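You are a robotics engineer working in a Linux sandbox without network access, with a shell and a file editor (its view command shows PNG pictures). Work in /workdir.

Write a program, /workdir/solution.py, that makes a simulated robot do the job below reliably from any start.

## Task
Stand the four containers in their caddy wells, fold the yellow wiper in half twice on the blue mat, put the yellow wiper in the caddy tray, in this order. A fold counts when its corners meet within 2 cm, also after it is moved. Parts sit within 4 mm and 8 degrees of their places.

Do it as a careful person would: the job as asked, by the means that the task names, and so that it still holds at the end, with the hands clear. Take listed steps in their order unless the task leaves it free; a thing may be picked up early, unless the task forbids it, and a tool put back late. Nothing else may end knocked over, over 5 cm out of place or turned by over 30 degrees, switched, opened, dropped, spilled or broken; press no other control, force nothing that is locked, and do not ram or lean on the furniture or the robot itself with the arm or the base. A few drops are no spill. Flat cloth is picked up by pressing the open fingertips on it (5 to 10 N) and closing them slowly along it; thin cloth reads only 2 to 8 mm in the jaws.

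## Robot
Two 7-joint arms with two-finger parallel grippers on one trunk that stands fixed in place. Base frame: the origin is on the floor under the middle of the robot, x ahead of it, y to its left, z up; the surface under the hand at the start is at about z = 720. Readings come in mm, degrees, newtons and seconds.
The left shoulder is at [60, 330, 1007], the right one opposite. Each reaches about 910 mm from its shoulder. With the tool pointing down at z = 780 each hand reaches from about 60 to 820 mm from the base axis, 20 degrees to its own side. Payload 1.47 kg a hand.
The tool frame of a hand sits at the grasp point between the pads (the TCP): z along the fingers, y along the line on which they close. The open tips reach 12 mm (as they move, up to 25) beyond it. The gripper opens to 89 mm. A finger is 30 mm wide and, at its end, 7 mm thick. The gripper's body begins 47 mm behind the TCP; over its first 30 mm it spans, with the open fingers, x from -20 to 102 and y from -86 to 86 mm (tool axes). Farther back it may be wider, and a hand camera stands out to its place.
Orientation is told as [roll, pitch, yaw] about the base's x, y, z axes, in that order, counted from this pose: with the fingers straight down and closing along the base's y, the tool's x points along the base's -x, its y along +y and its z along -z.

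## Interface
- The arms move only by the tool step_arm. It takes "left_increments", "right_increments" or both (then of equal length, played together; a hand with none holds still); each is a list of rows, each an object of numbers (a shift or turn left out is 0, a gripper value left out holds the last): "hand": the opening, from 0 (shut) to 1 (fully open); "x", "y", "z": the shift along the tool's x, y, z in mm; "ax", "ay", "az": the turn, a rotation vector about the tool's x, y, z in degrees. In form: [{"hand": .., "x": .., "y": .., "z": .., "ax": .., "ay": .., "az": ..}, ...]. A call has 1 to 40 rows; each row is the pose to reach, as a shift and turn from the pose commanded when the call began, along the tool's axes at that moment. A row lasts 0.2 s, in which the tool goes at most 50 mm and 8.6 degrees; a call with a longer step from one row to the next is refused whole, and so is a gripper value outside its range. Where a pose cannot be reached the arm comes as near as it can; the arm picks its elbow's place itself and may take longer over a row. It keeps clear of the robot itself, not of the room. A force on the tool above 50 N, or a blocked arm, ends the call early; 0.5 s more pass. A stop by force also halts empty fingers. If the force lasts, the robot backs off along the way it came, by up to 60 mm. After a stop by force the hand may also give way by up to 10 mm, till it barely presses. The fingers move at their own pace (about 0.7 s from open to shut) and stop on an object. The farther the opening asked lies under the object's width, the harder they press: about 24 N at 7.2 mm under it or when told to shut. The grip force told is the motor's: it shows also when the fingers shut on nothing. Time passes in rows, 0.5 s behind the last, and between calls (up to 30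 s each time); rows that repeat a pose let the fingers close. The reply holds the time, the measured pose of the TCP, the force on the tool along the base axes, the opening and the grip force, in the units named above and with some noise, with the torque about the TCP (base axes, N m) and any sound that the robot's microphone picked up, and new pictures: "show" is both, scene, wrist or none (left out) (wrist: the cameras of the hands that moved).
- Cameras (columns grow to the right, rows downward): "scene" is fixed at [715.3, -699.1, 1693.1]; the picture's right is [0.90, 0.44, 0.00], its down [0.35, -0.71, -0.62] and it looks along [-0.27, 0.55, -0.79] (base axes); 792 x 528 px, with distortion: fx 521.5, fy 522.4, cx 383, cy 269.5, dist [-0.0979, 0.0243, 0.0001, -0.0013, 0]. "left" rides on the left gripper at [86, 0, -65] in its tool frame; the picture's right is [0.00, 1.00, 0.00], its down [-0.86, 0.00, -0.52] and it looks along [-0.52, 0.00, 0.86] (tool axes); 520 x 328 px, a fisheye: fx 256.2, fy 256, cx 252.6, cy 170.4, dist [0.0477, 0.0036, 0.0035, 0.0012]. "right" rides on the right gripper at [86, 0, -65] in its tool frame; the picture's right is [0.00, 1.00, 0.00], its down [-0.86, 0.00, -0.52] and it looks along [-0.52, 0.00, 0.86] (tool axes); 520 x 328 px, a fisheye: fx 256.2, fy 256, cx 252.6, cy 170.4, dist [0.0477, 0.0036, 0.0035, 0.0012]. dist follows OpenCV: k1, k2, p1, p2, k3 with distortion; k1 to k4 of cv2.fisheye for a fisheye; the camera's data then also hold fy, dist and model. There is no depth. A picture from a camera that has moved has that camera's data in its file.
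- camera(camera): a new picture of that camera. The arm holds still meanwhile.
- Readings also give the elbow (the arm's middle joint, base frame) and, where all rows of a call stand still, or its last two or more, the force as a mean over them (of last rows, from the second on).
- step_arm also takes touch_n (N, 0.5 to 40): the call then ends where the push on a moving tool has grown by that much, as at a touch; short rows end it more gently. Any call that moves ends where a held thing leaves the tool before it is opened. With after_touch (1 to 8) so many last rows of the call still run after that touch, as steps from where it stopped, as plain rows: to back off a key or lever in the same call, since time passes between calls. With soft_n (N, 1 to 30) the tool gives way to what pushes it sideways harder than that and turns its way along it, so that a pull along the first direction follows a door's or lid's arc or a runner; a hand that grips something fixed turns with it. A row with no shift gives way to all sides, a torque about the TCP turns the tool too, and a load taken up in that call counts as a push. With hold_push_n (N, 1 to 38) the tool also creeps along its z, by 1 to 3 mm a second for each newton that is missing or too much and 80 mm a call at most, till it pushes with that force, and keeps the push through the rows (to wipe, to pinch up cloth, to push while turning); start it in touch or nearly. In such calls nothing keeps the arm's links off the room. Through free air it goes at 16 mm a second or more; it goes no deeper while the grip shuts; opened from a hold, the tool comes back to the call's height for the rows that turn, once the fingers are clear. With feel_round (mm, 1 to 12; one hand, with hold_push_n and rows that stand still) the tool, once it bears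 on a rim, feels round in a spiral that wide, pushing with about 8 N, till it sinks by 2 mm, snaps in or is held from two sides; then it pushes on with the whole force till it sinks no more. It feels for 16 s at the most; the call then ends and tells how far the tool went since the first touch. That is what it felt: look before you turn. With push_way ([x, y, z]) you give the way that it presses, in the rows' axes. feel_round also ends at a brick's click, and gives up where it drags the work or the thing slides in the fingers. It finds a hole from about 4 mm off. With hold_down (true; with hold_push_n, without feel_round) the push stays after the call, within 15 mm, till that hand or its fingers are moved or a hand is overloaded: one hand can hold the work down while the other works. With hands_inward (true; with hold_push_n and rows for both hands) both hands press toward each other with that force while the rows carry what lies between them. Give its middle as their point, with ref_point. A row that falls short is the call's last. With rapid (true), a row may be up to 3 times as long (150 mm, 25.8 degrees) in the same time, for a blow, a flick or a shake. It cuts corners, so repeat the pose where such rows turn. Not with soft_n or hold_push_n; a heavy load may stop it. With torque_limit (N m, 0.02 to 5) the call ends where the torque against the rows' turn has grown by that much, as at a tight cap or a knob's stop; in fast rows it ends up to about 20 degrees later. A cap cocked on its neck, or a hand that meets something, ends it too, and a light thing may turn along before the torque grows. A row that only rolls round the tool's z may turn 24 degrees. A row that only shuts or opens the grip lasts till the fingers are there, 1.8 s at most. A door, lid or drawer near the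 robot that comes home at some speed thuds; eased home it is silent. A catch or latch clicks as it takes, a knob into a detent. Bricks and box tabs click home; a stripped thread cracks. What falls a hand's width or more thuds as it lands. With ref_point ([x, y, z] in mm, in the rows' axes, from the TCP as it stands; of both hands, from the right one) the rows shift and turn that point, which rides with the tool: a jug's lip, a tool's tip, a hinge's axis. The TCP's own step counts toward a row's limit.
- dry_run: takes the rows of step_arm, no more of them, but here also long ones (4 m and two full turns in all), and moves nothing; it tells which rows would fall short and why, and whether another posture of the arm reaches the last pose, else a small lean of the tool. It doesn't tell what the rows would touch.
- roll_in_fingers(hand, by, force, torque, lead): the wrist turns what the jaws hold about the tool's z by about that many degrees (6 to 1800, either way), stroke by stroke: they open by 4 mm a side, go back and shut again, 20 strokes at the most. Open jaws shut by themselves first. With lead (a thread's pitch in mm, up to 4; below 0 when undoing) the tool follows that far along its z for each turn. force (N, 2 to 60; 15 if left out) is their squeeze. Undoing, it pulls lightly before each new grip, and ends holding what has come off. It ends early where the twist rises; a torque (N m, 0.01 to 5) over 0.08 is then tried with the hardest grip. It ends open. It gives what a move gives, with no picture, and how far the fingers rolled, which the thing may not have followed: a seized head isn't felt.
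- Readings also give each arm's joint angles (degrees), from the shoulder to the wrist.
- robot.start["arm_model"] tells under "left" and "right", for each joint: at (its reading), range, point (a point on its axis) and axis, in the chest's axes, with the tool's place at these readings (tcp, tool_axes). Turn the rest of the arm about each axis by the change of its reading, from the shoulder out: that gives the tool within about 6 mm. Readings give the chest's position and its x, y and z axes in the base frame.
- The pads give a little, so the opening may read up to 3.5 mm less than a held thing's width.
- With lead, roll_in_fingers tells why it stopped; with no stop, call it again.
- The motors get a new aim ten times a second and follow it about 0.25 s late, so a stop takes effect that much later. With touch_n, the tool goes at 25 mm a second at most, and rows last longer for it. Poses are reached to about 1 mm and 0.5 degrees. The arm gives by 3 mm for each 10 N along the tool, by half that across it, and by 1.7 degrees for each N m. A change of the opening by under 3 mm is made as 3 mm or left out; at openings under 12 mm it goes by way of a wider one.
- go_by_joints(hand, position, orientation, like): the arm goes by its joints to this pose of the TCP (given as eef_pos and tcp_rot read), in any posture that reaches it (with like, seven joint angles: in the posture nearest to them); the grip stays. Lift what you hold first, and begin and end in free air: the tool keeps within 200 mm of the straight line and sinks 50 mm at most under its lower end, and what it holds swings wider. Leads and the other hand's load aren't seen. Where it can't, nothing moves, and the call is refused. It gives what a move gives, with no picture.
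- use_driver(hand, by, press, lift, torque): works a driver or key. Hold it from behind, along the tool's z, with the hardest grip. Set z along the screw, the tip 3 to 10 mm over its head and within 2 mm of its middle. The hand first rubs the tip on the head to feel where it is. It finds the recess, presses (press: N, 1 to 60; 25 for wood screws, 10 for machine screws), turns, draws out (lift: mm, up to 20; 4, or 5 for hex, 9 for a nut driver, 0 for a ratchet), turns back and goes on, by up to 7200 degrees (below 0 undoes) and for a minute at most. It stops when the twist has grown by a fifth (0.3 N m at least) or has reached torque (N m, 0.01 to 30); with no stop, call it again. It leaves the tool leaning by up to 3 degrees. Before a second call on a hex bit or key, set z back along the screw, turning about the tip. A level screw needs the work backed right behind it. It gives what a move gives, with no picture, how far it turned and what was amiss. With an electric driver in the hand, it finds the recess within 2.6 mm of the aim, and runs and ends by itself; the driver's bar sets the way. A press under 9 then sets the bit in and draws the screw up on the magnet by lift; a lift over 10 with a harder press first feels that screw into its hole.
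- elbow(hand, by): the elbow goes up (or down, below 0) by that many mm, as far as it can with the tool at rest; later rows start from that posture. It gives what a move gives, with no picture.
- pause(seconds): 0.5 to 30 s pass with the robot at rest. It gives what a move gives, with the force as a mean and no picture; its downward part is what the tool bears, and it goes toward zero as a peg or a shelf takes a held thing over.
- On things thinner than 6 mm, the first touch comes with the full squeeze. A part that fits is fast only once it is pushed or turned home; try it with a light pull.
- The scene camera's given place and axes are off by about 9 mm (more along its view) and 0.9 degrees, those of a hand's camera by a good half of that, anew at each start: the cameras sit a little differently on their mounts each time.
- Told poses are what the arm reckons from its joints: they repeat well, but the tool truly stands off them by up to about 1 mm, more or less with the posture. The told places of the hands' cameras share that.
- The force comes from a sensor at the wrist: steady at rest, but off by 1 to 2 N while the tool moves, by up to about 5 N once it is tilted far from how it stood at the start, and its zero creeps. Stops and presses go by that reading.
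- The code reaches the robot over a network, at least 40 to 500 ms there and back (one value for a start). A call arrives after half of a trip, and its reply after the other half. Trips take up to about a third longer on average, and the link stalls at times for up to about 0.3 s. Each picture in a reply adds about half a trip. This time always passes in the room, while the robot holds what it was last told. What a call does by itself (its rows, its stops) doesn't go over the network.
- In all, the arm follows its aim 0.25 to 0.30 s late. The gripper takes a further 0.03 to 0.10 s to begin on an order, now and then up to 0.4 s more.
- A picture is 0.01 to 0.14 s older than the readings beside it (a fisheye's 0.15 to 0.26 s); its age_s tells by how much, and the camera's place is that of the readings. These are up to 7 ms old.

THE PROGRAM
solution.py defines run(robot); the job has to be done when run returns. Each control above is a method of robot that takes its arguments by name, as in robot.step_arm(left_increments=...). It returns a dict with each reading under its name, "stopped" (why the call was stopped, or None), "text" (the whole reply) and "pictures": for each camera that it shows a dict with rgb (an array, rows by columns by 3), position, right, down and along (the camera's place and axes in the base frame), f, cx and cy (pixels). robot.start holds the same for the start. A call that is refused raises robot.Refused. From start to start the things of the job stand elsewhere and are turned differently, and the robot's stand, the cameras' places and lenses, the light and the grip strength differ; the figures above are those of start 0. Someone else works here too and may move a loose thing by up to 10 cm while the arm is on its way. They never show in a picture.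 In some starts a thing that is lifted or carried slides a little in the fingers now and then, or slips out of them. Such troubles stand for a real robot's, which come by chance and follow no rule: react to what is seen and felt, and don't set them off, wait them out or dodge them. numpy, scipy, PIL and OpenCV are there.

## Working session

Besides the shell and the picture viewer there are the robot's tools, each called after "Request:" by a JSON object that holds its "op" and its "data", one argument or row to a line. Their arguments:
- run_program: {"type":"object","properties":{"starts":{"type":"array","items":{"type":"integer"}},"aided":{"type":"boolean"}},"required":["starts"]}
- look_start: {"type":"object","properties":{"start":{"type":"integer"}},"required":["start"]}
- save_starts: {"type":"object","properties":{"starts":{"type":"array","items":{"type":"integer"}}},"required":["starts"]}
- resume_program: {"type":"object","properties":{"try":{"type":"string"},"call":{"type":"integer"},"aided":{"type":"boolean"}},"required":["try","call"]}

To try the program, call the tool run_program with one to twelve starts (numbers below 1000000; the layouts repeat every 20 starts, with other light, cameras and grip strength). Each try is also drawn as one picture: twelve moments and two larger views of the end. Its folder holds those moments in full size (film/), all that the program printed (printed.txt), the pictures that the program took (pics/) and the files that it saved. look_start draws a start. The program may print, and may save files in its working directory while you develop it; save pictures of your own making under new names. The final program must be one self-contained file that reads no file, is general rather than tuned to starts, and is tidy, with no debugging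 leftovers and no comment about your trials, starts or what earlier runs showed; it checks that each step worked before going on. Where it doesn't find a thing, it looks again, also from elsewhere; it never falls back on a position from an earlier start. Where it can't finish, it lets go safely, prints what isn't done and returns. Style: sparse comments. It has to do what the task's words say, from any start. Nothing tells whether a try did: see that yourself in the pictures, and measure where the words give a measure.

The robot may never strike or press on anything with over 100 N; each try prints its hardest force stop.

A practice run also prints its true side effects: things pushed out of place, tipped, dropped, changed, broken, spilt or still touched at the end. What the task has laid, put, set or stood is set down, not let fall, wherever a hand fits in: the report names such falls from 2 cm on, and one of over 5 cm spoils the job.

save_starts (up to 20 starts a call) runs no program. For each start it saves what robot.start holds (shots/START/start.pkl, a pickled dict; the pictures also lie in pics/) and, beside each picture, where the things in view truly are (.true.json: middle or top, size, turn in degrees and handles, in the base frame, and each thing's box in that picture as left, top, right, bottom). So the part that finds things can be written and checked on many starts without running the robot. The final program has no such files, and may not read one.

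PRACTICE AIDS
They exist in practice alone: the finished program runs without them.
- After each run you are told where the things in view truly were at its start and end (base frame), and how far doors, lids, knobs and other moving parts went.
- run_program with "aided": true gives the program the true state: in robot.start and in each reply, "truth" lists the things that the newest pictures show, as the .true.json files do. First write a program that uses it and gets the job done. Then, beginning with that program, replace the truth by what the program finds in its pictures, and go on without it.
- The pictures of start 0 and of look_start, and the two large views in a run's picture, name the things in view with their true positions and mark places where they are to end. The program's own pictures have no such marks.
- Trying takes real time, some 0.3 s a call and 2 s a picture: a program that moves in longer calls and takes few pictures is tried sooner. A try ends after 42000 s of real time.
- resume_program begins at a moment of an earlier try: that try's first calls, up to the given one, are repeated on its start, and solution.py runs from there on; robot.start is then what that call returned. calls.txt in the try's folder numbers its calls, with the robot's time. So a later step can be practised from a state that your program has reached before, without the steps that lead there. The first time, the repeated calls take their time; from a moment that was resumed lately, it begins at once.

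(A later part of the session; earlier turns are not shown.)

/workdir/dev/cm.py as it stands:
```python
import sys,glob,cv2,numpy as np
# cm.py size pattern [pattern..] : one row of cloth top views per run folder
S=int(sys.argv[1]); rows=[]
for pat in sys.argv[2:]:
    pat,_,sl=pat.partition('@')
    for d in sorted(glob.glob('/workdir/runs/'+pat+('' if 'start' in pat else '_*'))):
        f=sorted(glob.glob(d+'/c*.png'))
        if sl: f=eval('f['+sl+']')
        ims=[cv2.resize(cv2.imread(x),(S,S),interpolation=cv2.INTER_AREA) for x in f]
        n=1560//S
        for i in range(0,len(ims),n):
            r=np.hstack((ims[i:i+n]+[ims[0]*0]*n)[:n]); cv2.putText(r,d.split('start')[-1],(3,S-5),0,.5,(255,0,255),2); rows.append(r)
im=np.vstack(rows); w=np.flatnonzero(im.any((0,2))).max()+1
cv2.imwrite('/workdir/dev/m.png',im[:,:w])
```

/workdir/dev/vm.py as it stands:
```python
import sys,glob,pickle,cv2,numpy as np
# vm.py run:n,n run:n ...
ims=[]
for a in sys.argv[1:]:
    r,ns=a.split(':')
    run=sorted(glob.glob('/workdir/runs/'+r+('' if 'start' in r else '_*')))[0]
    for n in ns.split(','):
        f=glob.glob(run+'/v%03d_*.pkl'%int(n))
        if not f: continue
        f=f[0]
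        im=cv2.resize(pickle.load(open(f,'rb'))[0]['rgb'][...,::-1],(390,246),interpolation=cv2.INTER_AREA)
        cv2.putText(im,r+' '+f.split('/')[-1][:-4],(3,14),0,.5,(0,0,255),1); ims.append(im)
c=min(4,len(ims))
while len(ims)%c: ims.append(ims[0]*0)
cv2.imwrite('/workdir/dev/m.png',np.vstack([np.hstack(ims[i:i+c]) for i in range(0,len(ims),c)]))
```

View /workdir/dev/m.png

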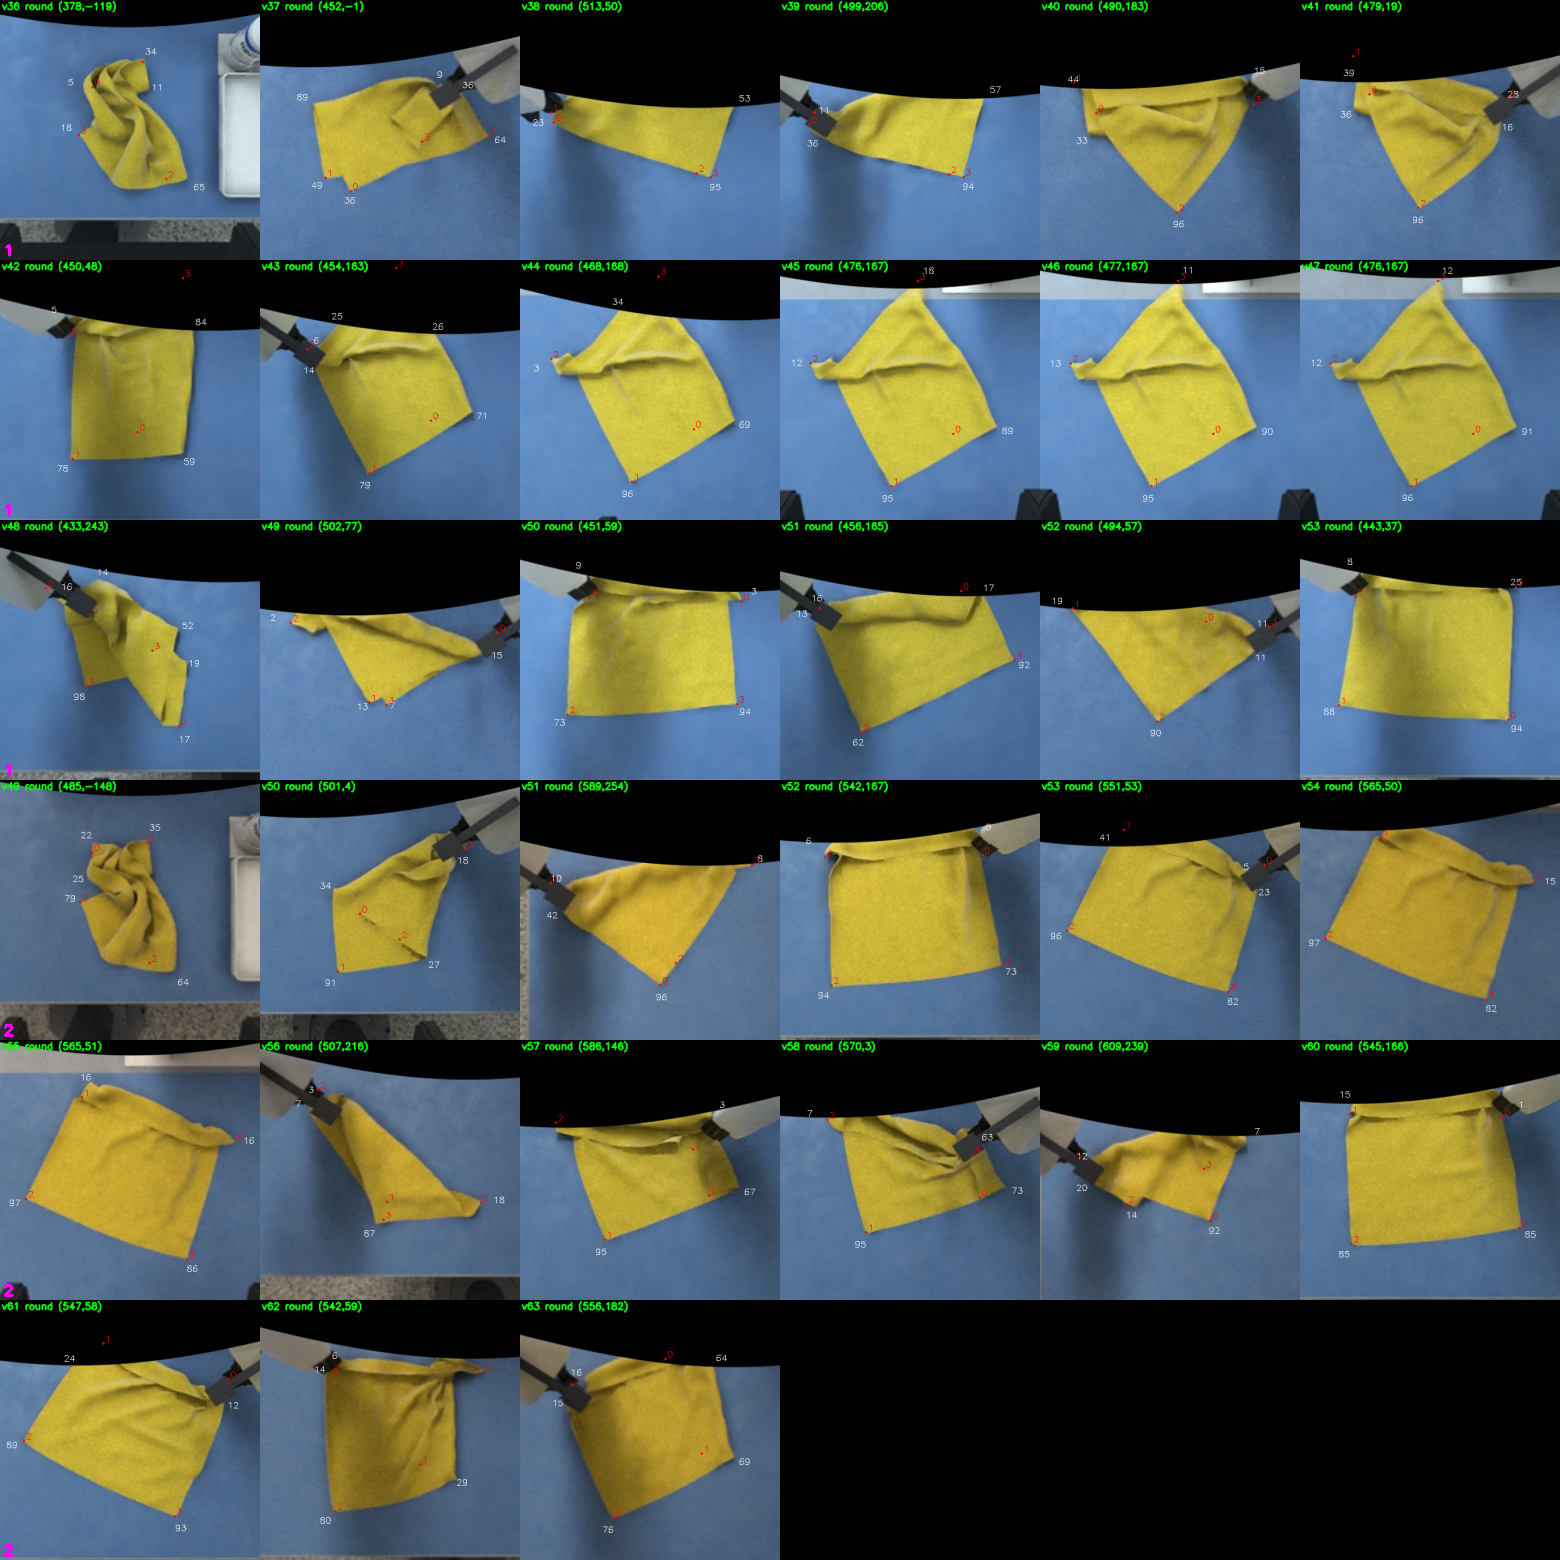

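```bash
cd /workdir && for s in 9 12 14 13 0 19; do echo "== $s"; sed -n '/CLOTH/,$p' runs/116_start$s/log.txt | grep -E "CLOTH|HOLD|stretch|midline|FLAT|off_middle|overhang|bent|PACKET|MEASURE|TROUBLE|SHORT|RESULT|REDO|CRASH|rect|press" | sed 's/np.float64//' | cut -c1-150 | awk '/press|stretch/{printf "%s", $0; next}{printf "\n%s", $0}'; echo; done;  python3 dev/cm.py 260 116_start9 116_start12 116_start14
```

```text
== 9

CLOTH 4 203.00 479.55 [ 419.9 -290.1   -0. ]  press {'left': (2.3, 746.7)}
  HOLD right [387.7 247. ] -153.00 1.04 span 208.40 true (0, [3.0, 77.0])
  SHORT right hand : row 8 (row 8: the arm would meet the other arm; short by 6.0 mm and 2.0 degrees) [[573, 378, 764, 55, 0, 0], [399, 237, 918, 237,
TROUBLE a move ended early (out of reach) 245.90  press {'left': (3.6, 748.2)}
TROUBLE the wiper cannot be taken where it lies 307.10  press {'left': (3.2, 750.3)}
  HOLD right [411.8 231.5] -119.14 0.58 span 199.36 true (0, [5.0, 55.0])  press {'right': (7.6, 746.9)}  stretch 241.55 1.40 -0.40
  HOLD left [426.3 156. ] 172.82 1.34 span 239.25 true (1, [1.0, 113.0])  press {'left': (2.3, 745.9)}  stretch 259.18 1.20 -0.85
  midline? 296.96 [286.8 284.9] [483.3 112.6  81.9 258.8   8.  180.  180.    0.    0. ]
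  midline? 295.92 [289.4 287.6] [483.6 115.1  82.3 261.4   8.  180.  180.    0.    0. ]
FLAT 446.80  press {'left': (2.9, 746.2), 'right': (4.3, 746.4)}
  rect [448.4  87.3] 11.91 [298.  146.5]  press {'right': (4.9, 747.1)}
  T off_middle [ 144. -140.] true [-142.0, 139.0, 141.0, -139.0] [[299,109,726],[574,170,721],[576,170,727],[301,116,726]] d [282,6,280,7,284,278] 0.4  press {'left': (11.2, 747.9)}
  T off_middle [ 132. -173.] true [-130.0, 126.0, 128.0, -123.0] [[310,126,727],[560,179,721],[562,179,727],[316,133,724]] d [256,6,250,10,258,248] 0.
  T off_middle [ 140. -134.] true [-134.0, 137.0, 138.0, -127.0] [[305,123,726],[571,175,721],[572,175,726],[311,129,724]] d [271,5,265,9,272,264] 0.4  press {'left': (11.2, 747.9)}
  T off_middle [ 131. -174.] true [-128.0, 127.0, 127.0, -119.0] [[314,133,726],[565,178,721],[565,178,727],[322,140,724]] d [255,6,246,11,255,246] 0.
  T off_middle [ 140. -136.] true [-136.0, 138.0, 138.0, -128.0] [[305,126,726],[575,172,721],[575,172,726],[312,133,724]] d [274,5,266,10,274,266] 0.  press {'left': (6.5, 747.5)}
  T off_middle [ 126. -177.] true [-127.0, 126.0, 122.0, -117.0] [[316,137,727],[567,176,721],[562,179,726],[325,144,723]] d [254,8,240,12,250,244] 0.
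TROUBLE the fingers did not get both layers in the middle 539.10
RESULT False 551.60
== 12

CLOTH 4 257.50 579.73 [ 520.2 -389.7   -0.1]  press {'left': (7.1, 749.6)}
  HOLD right [378.3 182.2] -166.42 1.32 span 311.71 true (1, [1.0, 144.0])  press {'right': (2.5, 746.4)}  stretch 375.27 1.00 -0.05
  HOLD left [566.6 112.6] 158.98 1.37 span 224.33 true (0, [3.0, 132.0])  press {'left': (2.5, 746.4)}  stretch 253.70 1.90 -0.05
  midline? 293.04 [280.9 272.1] [616.5  42.4  83.3 252.9   8.  180.  180.    0.    0. ]
  midline? 293.60 [283.4 278.2] [616.9  44.   83.  255.4   8.  180.  180.    0.    0. ]
FLAT 388.10  press {'left': (2.8, 746.4), 'right': (2.8, 746.5)}
  rect [551.5 112.7] 12.24 [296.  145.5]  press {'right': (4.0, 746.9)}
  T off_middle [ 143. -184.] true [144.0, -149.0, -146.0, 144.0] [[683,193,721],[396,131,721],[399,133,722],[683,193,723]] d [294,4,290,2,290,294] 0.4  press {'left': (4.3, 747.7)}
  T off_middle [ 147. -160.] true [147.0, -119.0, -117.0, 147.0] [[667,207,721],[407,149,721],[409,151,722],[667,206,723]] d [266,3,264,2,264,266] 0.4
  T off_middle [ 154. -179.] true [156.0, -131.0, -129.0, 156.0] [[675,204,721],[396,135,721],[398,137,722],[675,203,723]] d [287,3,285,2,285,287] 0.4  press {'left': (2.8, 747.7)}
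  T off_middle [ 163. -160.] true [166.0, -111.0, -105.0, 164.0] [[674,204,721],[404,145,721],[409,150,722],[672,204,723]] d [276,7,268,3,270,274] 0.4
  T off_middle [ 167. -177.] true [170.0, -117.0, -113.0, 168.0] [[676,204,721],[397,138,721],[400,141,722],[674,204,723]] d [287,4,281,3,283,285] 0.4  press {'left': (2.8, 747.5)}
  T off_middle [ 165. -160.] true [169.0, -105.0, -101.0, 164.0] [[672,207,721],[405,149,721],[408,152,722],[667,208,722]] d [273,4,265,5,270,269] 0.4
TROUBLE the fingers did not get both layers in the middle 478.50
RESULT False 485.60
== 14

CLOTH 4 226.70 429.25 [ 369.9 -240.     0. ]  press {'left': (2.6, 746.4)}
  HOLD right [313.6 216. ] -136.55 1.29 span 279.13 true (1, [1.0, 88.0])  press {'right': (2.6, 745.5)}  stretch 345.77 1.05 0.05
  HOLD left [365.1 184.5] 172.51 1.35 span 228.65 true (0, [0.0, 42.0])  press {'left': (3.2, 746.1)}  stretch 252.12 3.20 -0.10
  midline? 294.28 [283.6 285.1] [472.3 146.7  84.  255.6   8.  180.  180.    0.    0. ]
  midline? 294.76 [284.5 284.2] [475.  150.2  84.8 256.5   8.  180.  180.    0.    0. ]
FLAT 360.20  press {'left': (2.6, 746.2), 'right': (2.6, 745.5)}
  rect [399.8 137.6] 11.66 [295.  146.5]  press {'right': (6.7, 746.4)}
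  T off_middle [ 142. -137.] true [142.0, -137.0, -136.0, 140.0] [[529,218,721],[257,154,721],[258,154,725],[527,217,728]] d [279,4,276,7,278,277] 0.4  press {'left': (4.8, 747.6)}
  T off_middle [ 126. -123.] true [127.0, -124.0, -121.0, 120.0] [[515,228,722],[270,175,721],[272,177,725],[507,230,727]] d [251,5,241,10,248,243] 0.
  T overhang [[191,222,696],[193,207,694],[195,219,709],[205,231,707]] d [15,19,16,20,14,30] 0.24
  T bent [-4.5  0.3  2.6] lean 20 [[213,215,673],[214,199,674],[202,216,690],[218,227,690]] d [16,26,19,21,20,32] 0.22
  rect [341.3  65.7] 3.99 [152. 152.]
  PACKET size [152. 152.] diagonal 138.99 true ([[5, -2, -6, 3], [2, 14, 2, -17], [7, 3, 12, 1]], 32)
  MEASURE v62 fan 20.35 curl 3.11 true ([[5, -2, -6, 3], [2, 14, 2, -17], [7, 3, 12, 1]], 32)  press {'left': (4.8, 744.7)}
  MEASURE v64 fan 0.95 curl 10.94 true ([[4, -5, -3, 4], [-2, 12, -3, -7], [12, 4, 20, 1]], 22)
  MEASURE v66 fan 24.61 curl 5.16 true ([[3, -4, -2, 3], [-2, 16, -4, -9], [7, 1, 10, 1]], 25)  press {'left': (4.5, 744.8)}
  MEASURE v68 fan 1.85 curl 11.94 true ([[4, -4, 0, 1], [2, 9, -5, -6], [13, 4, 21, 1]], 22)
TROUBLE the wiper is not in view 538.00
RESULT False 548.30
== 13

CLOTH 4 223.80 629.77 [ 569.3 -339.7   -0.2]  press {'left': (10.7, 751.1)}
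  HOLD right [482.7 174.3] -140.54 1.17 span 247.99 true (2, [1.0, 73.0])  press {'right': (3.0, 745.8)}  stretch 316.16 1.05 0.10
  HOLD left [674.3 253.8] 112.06 0.61 span 335.95 true (0, [9.0, 231.0])  press {'left': (3.3, 746.3)}  stretch 390.72 0.90 0.15
TROUBLE the wiper cannot be taken where it lies 347.60  press {'left': (5.2, 751.4)}
  HOLD right [538.2 170.9] -113.37 0.00 span 202.93 true (2, [23.0, 91.0])  press {'right': (5.2, 747.1)}  stretch 244.75 1.35 -0.20
  HOLD left [726.  174.2] 65.74 0.11 span 257.54 true (1, [3.0, 180.0])  press {'left': (7.0, 749.6)}  stretch 298.48 1.70 0.00
TROUBLE the wiper cannot be taken where it lies 497.10  press {'left': (7.0, 749.7)}
TROUBLE the wiper cannot be taken where it lies 557.50
TROUBLE the wiper does not lie flat 565.20
RESULT False 566.00
== 0

CLOTH 4 377.10 480.45 [ 420.8 -290.3    0. ]  press {'left': (2.6, 746.7)}
  HOLD right [424.1 167.5] -122.41 1.27 span 241.19 true (1, [1.0, 72.0])  press {'right': (2.3, 746.4)}  stretch 309.13 1.55 0.35
  HOLD left [395.4 100.4] -178.17 1.37 span 220.85 true (0, [2.0, 108.0])  press {'left': (2.6, 746.0)}  stretch 244.52 2.30 0.15
  midline? 292.86 [276.8 265.1] [526.6  76.6  85.7 248.8   8.  180.  180.    0.    0. ]
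  HOLD right [350.8 264.8] 157.94 1.16 span 228.52 true (3, [4.0, 259.0])  press {'right': (2.3, 746.2)}  stretch 241.54 2.30 0.30
  midline? 288.31 [245.7 171. ] [556.1 192.1  80.4 217.7   8.  180.  180.    0.    0. ]
  HOLD left [360.7   8.4] -158.32 1.37 span 208.12 true (2, [3.0, 238.0])
  SHORT left hand : row 4 (row 4: the arm would meet the other arm; short by 5.0 mm and 1.0 degrees) [[375, 54, 929, 197, 4, 0], [575, -51, 764, 305, 
TROUBLE a move ended early (out of reach) 549.90
  midline? 288.03 [236.  150.2] [571.4  45.   50.8 208.    8.  180.  180.    0.    0. ]  press {'left': (8.9, 746.8)}
  HOLD right [358.  228.7] -144.99 0.59 span 245.26 true (3, [9.0, 99.0])  press {'right': (9.9, 746.4)}  stretch 310.72 0.90 -0.20
  HOLD left [416.3 110.6] 175.63 1.36 span 211.98 true (0, [3.0, 58.0])  press {'left': (2.3, 746.3)}  stretch 245.67 1.80 0.50
  HOLD right [381.1 209. ] 178.58 1.32 span 229.54 true (1, [1.0, 101.0])
  SHORT right hand : row 2 (row 2: the arm would meet the other arm; short by 18.0 mm and 2.0 degrees) [[573, 358, 764, 55, 0, 0], [378, 154, 979, 179
TROUBLE a move ended early (out of reach) 692.30  press {'left': (7.3, 750.1)}
TROUBLE the wiper does not lie flat 749.00
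RESULT False 757.60
== 19

CLOTH 4 298.40 429.39 [ 370.3 -439.9    0.1]  press {'right': (5.3, 753.6)}
  HOLD left [312.4  27.7] 154.46 1.34 span 226.76 true (2, [2.0, 47.0])  press {'left': (2.8, 745.7)}  stretch 315.83 1.55 0.55
  HOLD right [422.9 159.7] -157.20 1.34 span 225.29 true (3, [3.0, 104.0])  press {'right': (2.5, 746.2)}  stretch 247.61 3.70 0.50
  midline? 296.82 [273.  251.4] [480.9 162.2  89.3 245.    8.  180.  180.    0.    0. ]
  HOLD left [306.7 -57.9] -154.37 1.34 span 208.72 true (0, [2.0, 237.0])
  SHORT left hand : row 3 (row 3: the arm would meet the robot's body; short by 21.0 mm and 3.0 degrees) [[319, 42, 965, 193, 9, 0], [525, -102, 765, 
TROUBLE a move ended early (out of reach) 437.10
  midline? 295.53 [274.2 252.9] [501.1  17.1  64.5 246.2   8.  180.  180.    0.    0. ]  press {'left': (2.5, 745.9)}
  HOLD right [300.1 124.5] -146.69 0.82 span 283.67 true (3, [7.0, 147.0])  press {'right': (2.5, 746.0)}  stretch 359.79 1.70 0.40
  HOLD left [382.4  87.2] 170.74 1.30 span 219.79 true (2, [0.0, 9.0])  press {'left': (3.1, 747.0)}  stretch 243.78 2.80 0.35
  SHORT stopped in row 13 (left hand): the arm was blocked (arm near the other arm); the commanded pose is now the measured one [[549, 153, 764, 130, 
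  SHORT right hand : row 3 (row 3: the arm would meet the robot's body; short by 5.0 mm and 0.0 degrees) [[522, 307, 764, 55, 0, 0], [320, 23, 1027, 1
  HOLD right [514.8  71.9] -99.56 0.06 span 216.98 true (3, [6.0, 235.0])
  SHORT right hand : row 1 (row 1: the arm would meet the robot's body; short by 18.0 mm and 6.0 degrees) [[522, 306, 764, 55, 0, 0], [324, 24, 1025, 
TROUBLE a move ended early (out of reach) 589.20  press {'left': (3.7, 746.4)}
TROUBLE the wiper cannot be taken where it lies 651.10
TROUBLE the wiper does not lie flat 661.00
RESULT False 663.10
```

View /workdir/dev/m.png

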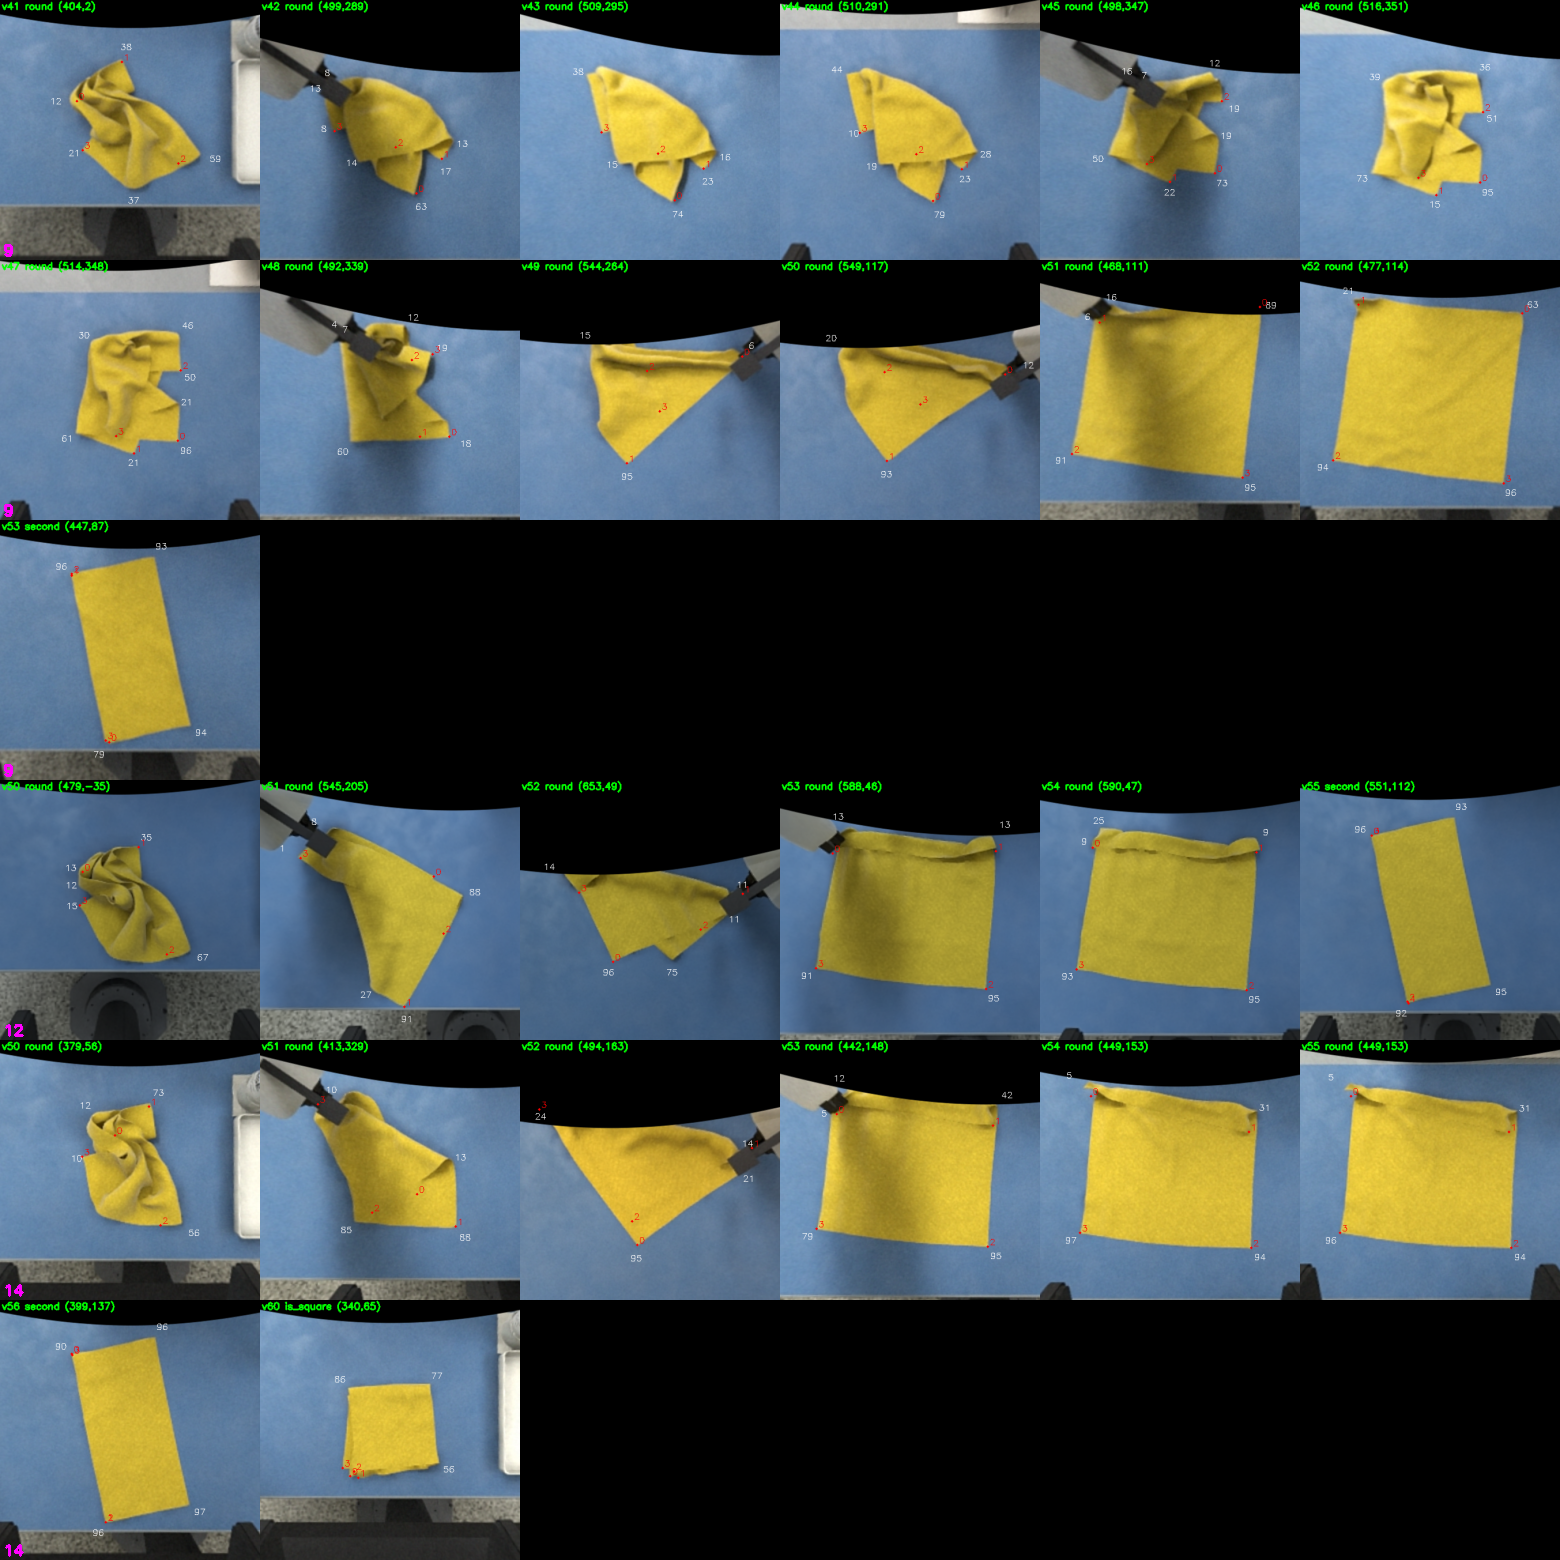

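```bash
cd /workdir && nproc; for s in 1 2 3 7 9 0 19; do echo "== $s"; grep -A3 "TROUBLE a move" runs/116_start$s/log.txt | grep -E "^ +(left|right) " | cut -c1-200; done; grep wall runs/116_start*/log.txt; cat src/p1_base.py
```

```text
2
== 1
     left [522.5 303.3 763.7  55.2   0.    0.1] [-120.2  -35.   123.6  127.    45.7   41.8 -153.5] [ 194.1  186.1 1230. ] 2.60
     right [ 316.2   83.1 1011.2  177.4   15.8    0.2] [-80.7   3.8 146.  115.5 -18.9  63.   75.8] [  84.9 -300.9 1302.1] 44.50
== 2
     left [421.2  43.2 957.6 196.7   8.5  -0.2] [-39.  -18.9  75.3 124.2  13.7  56.4  45.8] [  28.1  239.  1289.1] 43.90
     right [621.6 -98.3 764.3 305.1   0.    0. ] [-112.7  -65.2  115.6   88.9   62.6   67.5 -135.4] [ 210.   -93.8 1108.9] 2.30
== 3
     left [573.  313.  763.7  55.    0.    0. ] [-144.8  -31.8  145.6  117.3   28.1   39.1 -142.5] [ 232.9  243.9 1233.1] 3.70
     right [386.1 168.3 942.3 214.3   6.1   0.2] [-68.1 -48.4 102.8  91.9  48.3  73.1  -5.4] [  22.9 -100.2 1193. ] 44.30
== 7
     left [365.9 100.6 998.9 183.7  14.6  -0.1] [-48.2 -79.   56.4 134.4  59.2  90.3  -6.3] [ -95.    90.1 1091.1] 43.60
     right [574.7 -99.8 763.1 305.1  -0.3   0.2] [-100.1  -70.4  105.3  100.6   72.6   71.9 -140.4] [ 158.9  -62.9 1092.1] 2.30
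== 9
     left [572.6 377.5 763.6  55.1   0.    0.1] [  -2.7   26.6   -2.6  118.2    1.9   35.3 -131.5] [ 237.9  341.  1244.8] 2.30
     right [398.6 237.4 918.3 237.2   2.7  -0.1] [-89.7 -50.6 126.2  68.6  40.4  76.3 -17.1] [ 101.1  -84.2 1168.8] 44.50
== 0
     left [374.7  54.3 929.4 196.9   4.4  -0.4] [-38.1 -35.6  72.9 131.3  34.5  62.3  32. ] [ -32.9  193.  1254. ] 43.60
     right [574.6 -50.7 764.  305.    0.1   0. ] [-109.8  -53.   127.5   96.5   49.5   56.6 -125.7] [ 185.1 -106.  1158.1] 2.30
     left [572.8 358.5 764.1  55.1   0.3   0.1] [-142.5  -35.4  137.3  116.3   35.9   42.5 -152.7] [ 241.   236.  1224.1] 2.30
     right [378.5 154.4 979.1 179.3  11.6   0.1] [-71.2 -27.4 120.6  95.8  15.5  63.3  48.3] [  52.  -165.  1254.9] 43.90
== 19
     left [319.2  42.  964.7 192.8   9.4   0. ] [-33.6 -64.6  64.1 133.2  51.1  80.9  20.4] [-126.1  150.2 1152.8] 43.70
     right [ 525.1 -102.1  765.   305.2   -0.2   -0.3] [-101.8  -45.5  122.9  113.6   50.5   50.6 -132. ] [ 150.  -115.2 1192. ] 2.50
     left [522.2 306.5 763.7  55.1   0.1   0.2] [-110.   -50.3  109.8  125.    62.5   54.7 -163.6] [ 187.1  124.1 1181.1] 2.80
     right [ 324.4   23.9 1024.8  183.6   18.4   -0.1] [-30.3 -60.7  63.6 123.9  47.   75.   14.6] [-127.  -166.  1171.1] 44.30
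runs/116_start0/log.txt:wall 2610.41
runs/116_start1/log.txt:wall 3165.21
runs/116_start12/log.txt:wall 1682.49
runs/116_start13/log.txt:wall 2346.56
runs/116_start14/log.txt:wall 2017.05
runs/116_start19/log.txt:wall 2618.38
runs/116_start2/log.txt:wall 3232.82
runs/116_start3/log.txt:wall 3201.76
runs/116_start5/log.txt:wall 762.57
runs/116_start7/log.txt:wall 2787.69
runs/116_start8/log.txt:wall 673.76
runs/116_start9/log.txt:wall 2290.30
"""Stand four containers in their wells, fold the wiper twice and put it in the tray.

Lengths are in mm, angles in degrees, all in the base frame.
"""
import itertools
from collections import namedtuple

import cv2
import numpy as np
from scipy import ndimage
from scipy.optimize import least_squares
from scipy.spatial.transform import Rotation

HANDS = ("left", "right")
SIDE = {"left": 1, "right": -1}
OTHER = {"left": "right", "right": "left"}
SHOULDER = {"left": np.array([60.0, 330.0, 1007.0]), "right": np.array([60.0, -330.0, 1007.0])}
ARM_SPAN, WRIST_BACK, WRIST_SIDE = 649.0, 247.0, 76.0
CAMERA_MOUNT = np.array([86.0, 0.0, -65.0])
JAW_SPAN, FINGERTIP = 89.0, 24.0
MAT_Z, MAT_DEPTH = 720.0, 410.0
VIEW_PITCH = 19.0

# A tool pose: yaw 0 has the camera on the robot's side, pitch tips the fingers toward the camera, roll sideways.
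Pose = namedtuple("Pose", "x y z yaw pitch roll", defaults=(0.0, 0.0))


class Trouble(Exception):
    """A step did not work and may be tried again."""


def heading(angle):
    return np.array([np.cos(np.radians(angle)), np.sin(np.radians(angle))])


def bearing(v):
    return np.degrees(np.arctan2(v[1], v[0]))


def wrap(angle, period=360.0):
    return (angle + period / 2) % period - period / 2


def norm(v):
    return np.linalg.norm(v, axis=-1)


def unit(v):
    return v / max(norm(v), 1e-9)


def lift(xy, z):
    xy = np.asarray(xy, float)
    return np.concatenate([xy, np.broadcast_to(z, xy.shape[:-1])[..., None]], -1)


def tool_axes(yaw, pitch=0.0, roll=0.0):
    return Rotation.from_euler("xyz", [roll, pitch, yaw], degrees=True).as_matrix() @ np.diag([-1.0, 1.0, -1.0])


def turn_of(step):
    """At most how far the tool turns in a step from one pose to another."""
    return np.hypot(np.abs(step[..., 3]) + np.abs(step[..., 5]), step[..., 4])


def azimuth(hand, xy):
    return bearing(np.asarray(xy[:2]) - SHOULDER[hand][:2])


def wrist_turn(hand, pose):
    """Turn of the last joint from its middle, which has the camera pointing away from the shoulder."""
    return wrap(pose.yaw - azimuth(hand, pose) - 180)


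def wound(hand, pose):
    """The pose, its yaw counted the way round that keeps the wrist off its stops."""
    return pose._replace(yaw=azimuth(hand, pose) + 180 + wrist_turn(hand, pose))


def arm_span(hand, pose):
    """The distance from the shoulder to the wrist."""
    along = tool_axes(*pose[3:])[:, 2]
    q = np.array(pose[:3]) - WRIST_BACK * along - SHOULDER[hand]
    return np.hypot(q @ along, norm(q - (q @ along) * along) - WRIST_SIDE)


def reach_margin(hand, pose):
    return min(ARM_SPAN - arm_span(hand, pose), arm_span(hand, pose) - 170)


def reachable(hand, pose, margin=12.0, turn=155.0):
    return reach_margin(hand, pose) > margin and abs(wrist_turn(hand, pose)) < turn


def fingertips(pose):
    return pose[:3] + FINGERTIP * tool_axes(*pose[3:])[:, 2]


def tilted(pose, tilt):
    """The pose, tilted about the fingertips so that they point this way (degrees along x and y)."""
    axes = Rotation.from_rotvec([tilt[1], -tilt[0], 0], degrees=True).as_matrix() @ tool_axes(*pose[3:])
    roll, pitch, yaw = Rotation.from_matrix(axes * [-1, 1, -1]).as_euler("xyz", degrees=True)
    return Pose(*(fingertips(pose) - FINGERTIP * axes[:, 2]), pose.yaw + wrap(yaw - pose.yaw), pitch, roll)


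def over_mat(xy, height, yaw):
    """The upright pose that has the fingertips this high over the mat."""
    return Pose(xy[0], xy[1], MAT_Z + FINGERTIP + height, yaw)


def within_reach(hand, pose, least_span=205.0):
    """The pose, tilted as far as the arm needs to reach it."""
    for tilt in np.arange(0, 36, 1.0) * np.sign(arm_span(hand, pose) - ARM_SPAN / 2):
        found = tilted(pose, tilt * heading(azimuth(hand, pose)))
        if least_span < arm_span(hand, found) < ARM_SPAN - 15:
            break
    return found


def view_pose(xy, height, yaw, pitch=VIEW_PITCH):
    """The pose that puts the hand's camera this high over a point of the mat."""
    return Pose(*(lift(xy, MAT_Z + height) - tool_axes(yaw, pitch) @ CAMERA_MOUNT), yaw, pitch)


class View:
    """A fisheye picture with its camera; `mount` corrects the camera's told place and axes."""

    def __init__(self, picture, mount=np.zeros(6)):
        self.picture = picture
        self.rgb = np.asarray(picture["rgb"], np.float32)
        self.remount(mount)

    def remount(self, mount):
        told = np.array([self.picture[k] for k in ("right", "down", "along")], float).T
        self.origin = np.array(self.picture["position"], float) + told @ mount[:3]
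        self.axes = told @ Rotation.from_rotvec(mount[3:], degrees=True).as_matrix()

    def _radius(self, t):
        k, s = self.picture["dist"], t * t
        return t * (1 + s * (k[0] + s * (k[1] + s * (k[2] + s * k[3]))))

    def project(self, points):
        c, q = self.picture, (np.asarray(points, float) - self.origin) @ self.axes
        r = np.maximum(np.hypot(q[..., 0], q[..., 1]), 1e-9)
        scale = self._radius(np.arctan2(r, q[..., 2])) / r
        return q[..., :2] * scale[..., None] * [c["f"], c["fy"]] + [c["cx"], c["cy"]]

    def rays(self, pixels):
        c = self.picture
        q = (np.asarray(pixels, float) - [c["cx"], c["cy"]]) / [c["f"], c["fy"]]
        r = np.maximum(norm(q), 1e-9)
        grid = np.linspace(0, 1.5, 600)
        t = np.interp(r, self._radius(grid), grid)
        return lift(q * (np.sin(t) / r)[..., None], np.cos(t)) @ self.axes.T

    def on_plane(self, pixels, z):
        d = self.rays(pixels)
        return self.origin[:2] + d[..., :2] * ((z - self.origin[2]) / np.minimum(d[..., 2], -1e-3))[..., None]

    def sees(self, points, border):
        uv = self.project(points)
        return np.all((uv > border) & (uv < np.array(self.rgb.shape[1::-1]) - border), -1)

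    def sample(self, image, points):
        """The image's values at these points of the room, zero outside the picture."""
        uv = self.project(points)
        count = uv.size // 2
        padded = np.zeros((-(-count // 512) * 512, 2), np.float32)
        padded[:count] = uv.reshape(-1, 2)
        out = cv2.remap(image, padded.reshape(-1, 512, 2), None, cv2.INTER_LINEAR)
        return out.reshape((-1,) + image.shape[2:])[:count].reshape(uv.shape[:-1] + image.shape[2:])


class Arms:
    """Straight moves in the base frame, for one hand or both."""

    def __init__(self, robot):
        self.robot = robot
        self.state = robot.start

    def read(self, hand, name):
        return np.array(self.state[f"{hand}_{name}"], float)

    def frame(self, hand):
        roll, pitch, yaw = self.read(hand, "tcp_rot")
        return self.read(hand, "eef_pos"), tool_axes(yaw, pitch, roll)

    def pose(self, hand):
        """The measured pose, its yaw counted the way that the wrist is wound."""
        position, (roll, pitch, yaw) = self.read(hand, "eef_pos"), self.read(hand, "tcp_rot")
        wound = azimuth(hand, position) + 180 + SIDE[hand] * self.read(hand, "joint angles")[6]
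        return Pose(*position, wound + wrap(yaw - wound), pitch, roll)

    def width(self, hand):
        return float(self.read(hand, "grip_width"))

    def rows(self, hand, poses, opening=None):
        position, axes = self.frame(hand)
        rows = []
        for pose in poses:
            shift = axes.T @ (np.array(pose[:3]) - position)
            turn = Rotation.from_matrix(axes.T @ tool_axes(*pose[3:])).as_rotvec(degrees=True)
            rows.append(dict(zip(("x", "y", "z", "ax", "ay", "az"), map(float, [*shift, *turn]))))
            if opening is not None:
                rows[-1]["hand"] = float(np.clip(opening / JAW_SPAN, 0, 1))
        return rows

    def send(self, rows, **options):
        try:
            self.state = self.robot.step_arm(**{f"{h}_increments": r for h, r in rows.items()}, **options)
        except self.robot.Refused as refusal:
            raise Trouble(f"a move was refused ({refusal})") from refusal
        short(self)  #D
        return self.state["stopped"]

    def play(self, tracks, opening=None, **options):
        """Pass through these poses, one a row, with rows put in where a step is too long."""
        paths = np.array([[self.pose(h), *track] for h, track in tracks.items()])
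        paths[..., 3] = np.unwrap(paths[..., 3], period=360)
        steps = np.diff(paths, axis=1)
        parts = 1 + np.maximum(norm(steps[..., :3]) / 49.5, turn_of(steps) / 8.4).max(0).astype(int)
        paths = paths[:, :1] + np.cumsum(np.repeat(steps / parts[:, None], parts, 1), 1)
        for first in range(0, paths.shape[1], 40):
            stopped = self.send({h: self.rows(h, p[first:first + 40], opening) for h, p in zip(tracks, paths)}, **options)
            if stopped:
                return stopped
        return None

    def move(self, goals, speed=200.0, opening=None, rest=0, **options):
        """Go straight to the goals."""
        legs, steps = {}, 1
        for hand, goal in goals.items():
            legs[hand] = start, end = np.array([self.pose(hand), wound(hand, goal)])
            steps = max(steps, norm(end[:3] - start[:3]) / (0.2 * speed), turn_of(end - start) / 8)
        shares = np.r_[np.linspace(0, 1, int(np.ceil(steps)) + 1)[1:], np.ones(rest)]
        return self.play({h: [Pose(*(a + (b - a) * s)) for s in shares] for h, (a, b) in legs.items()},
                         opening, **options)

    def go(self, goals, **options):
        stopped = self.move(goals, **options)
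        short = [h for h, goal in goals.items() if norm(self.read(h, "eef_pos") - goal[:3]) > 8]
        if stopped or short:
            raise Trouble(f"a move ended early ({stopped or 'out of reach'})")

    def rise(self, hands, z, **options):
        low = {h: self.pose(h)._replace(z=z) for h in hands if self.pose(h).z < z - 2}
        low = {h: pose if reach_margin(h, pose) > 8 else within_reach(h, pose) for h, pose in low.items()}
        if low:
            self.move(low, **options)

    def grip(self, hands, opening):
        return self.send({h: [{"hand": float(np.clip(opening / JAW_SPAN, 0, 1))}] for h in hands})

    def feel_down(self, hand, z, force=4.0, speed=12.0):
        """Lower the hand to z or to a touch; tells whether it touched."""
        return bool(self.move({hand: self.pose(hand)._replace(z=z)}, speed=speed, touch_n=force))

    def park(self, hands):
        """Bring the hands to their own sides, with the elbows up."""
        homes = {h: Pose(380.0, 550.0 if h == "left" else -480.0, 1020.0, 180.0) for h in hands}
        away = [h for h in hands if norm(self.read(h, "eef_pos") - homes[h][:3]) > 10]
        self.rise(away, 930.0)
        if away:
            self.move({h: homes[h] for h in away}, speed=240)
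        for hand in away:
            if abs(self.read(hand, "joint angles")[2]) > 35 or norm(self.read(hand, "eef_pos") - homes[hand][:3]) > 10:
                like = [-SIDE[hand] * azimuth(hand, homes[hand]), -20, 0, 125, 0, 75, 0]
                try:
                    self.state = self.robot.go_by_joints(hand=hand, position=list(homes[hand][:3]),
                                                         orientation=[0, 0, 180], like=[float(a) for a in like])
                except self.robot.Refused:
                    pass
```

```bash
cd /workdir && python3 dev/vm.py 116_start12:56,57 116_start9:54,55 116_start14:57,58,59,61,62,63,64,69,70; ls dev | tr '\n' ' '
```

```text
L.py cm.py cu.py dbg.py e1.py e10.py e11.py e12.py e13.py e14.py e2.py e3.py e4.py e5.py e6.py e7.py e8.py e9.py edit116.py geo.py lib0.py m.png m1.py m2.py m3.py m4.py m5.py m6.py m7.py mock.py mont.py p4_old.py p4_v2.py pm.py s1.py sheet.py sheet_left_0.png sheet_left_10.png sheet_right_0.png sheet_right_10.png sheet_scene_0.png sheet_scene_12.png sheet_scene_16.png sheet_scene_4.png sheet_scene_8.png sm.py src_112 src_115 t1.py t2.py t3.py t4.py t5.py t6.py t_sag.py tf.py tr.py vm.py x1.py x2.py zm.py 
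```

View /workdir/dev/m.png

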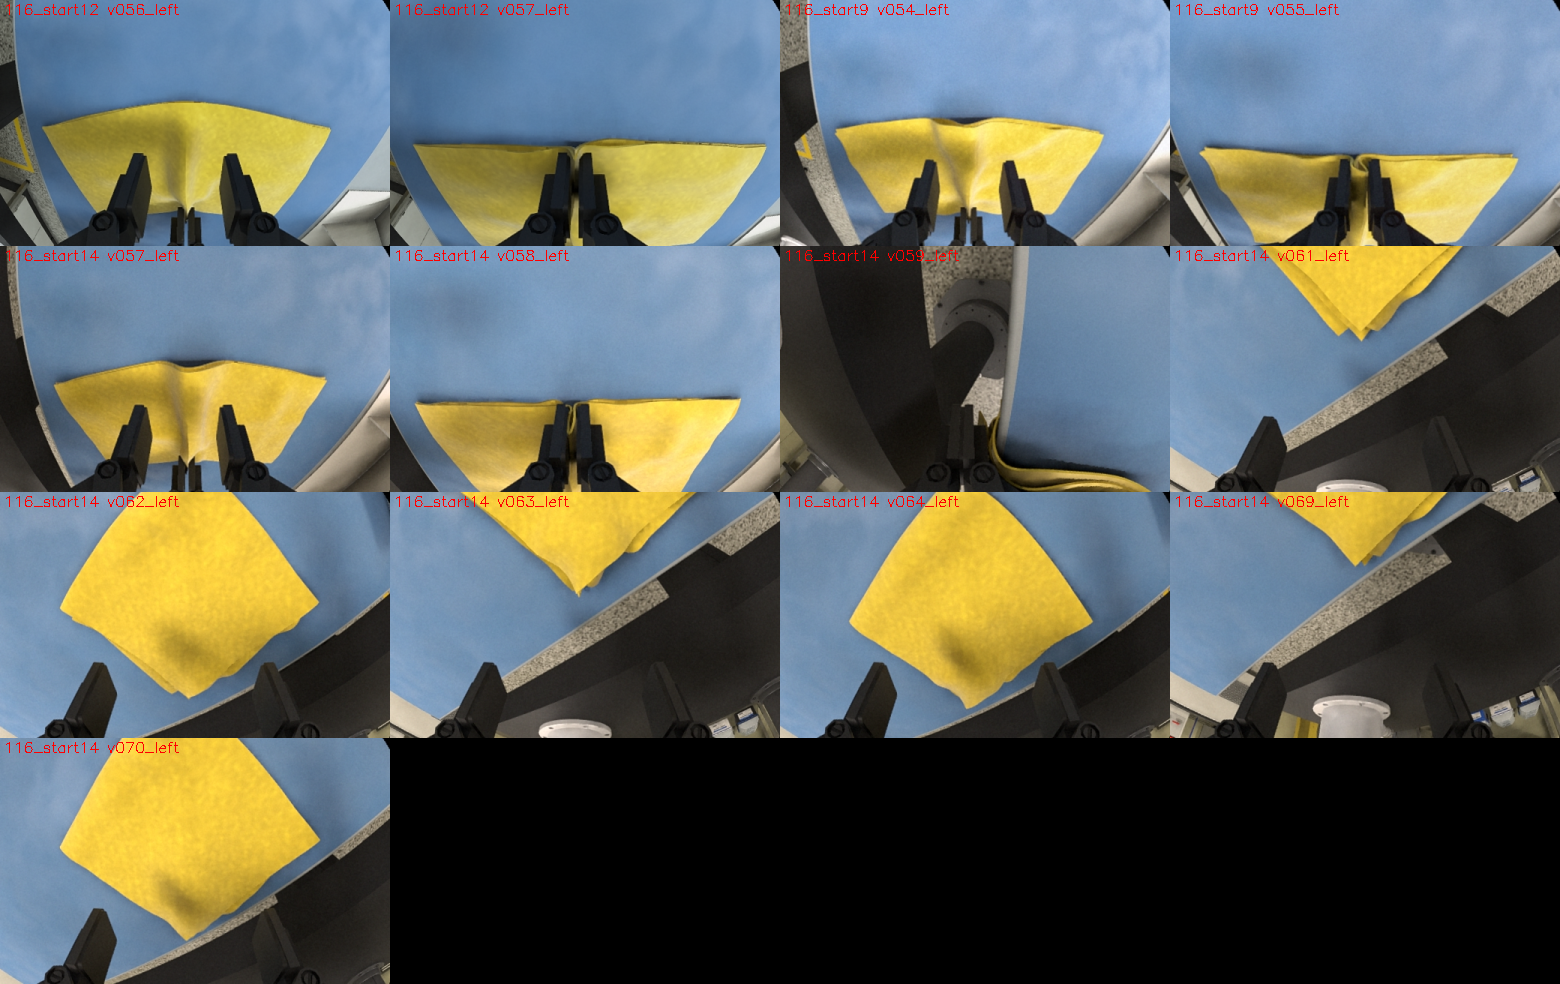

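```bash
cd /workdir && python3 dev/cm.py 195 116_start7 116_start0 116_start13 
```

```text
(no output)
```

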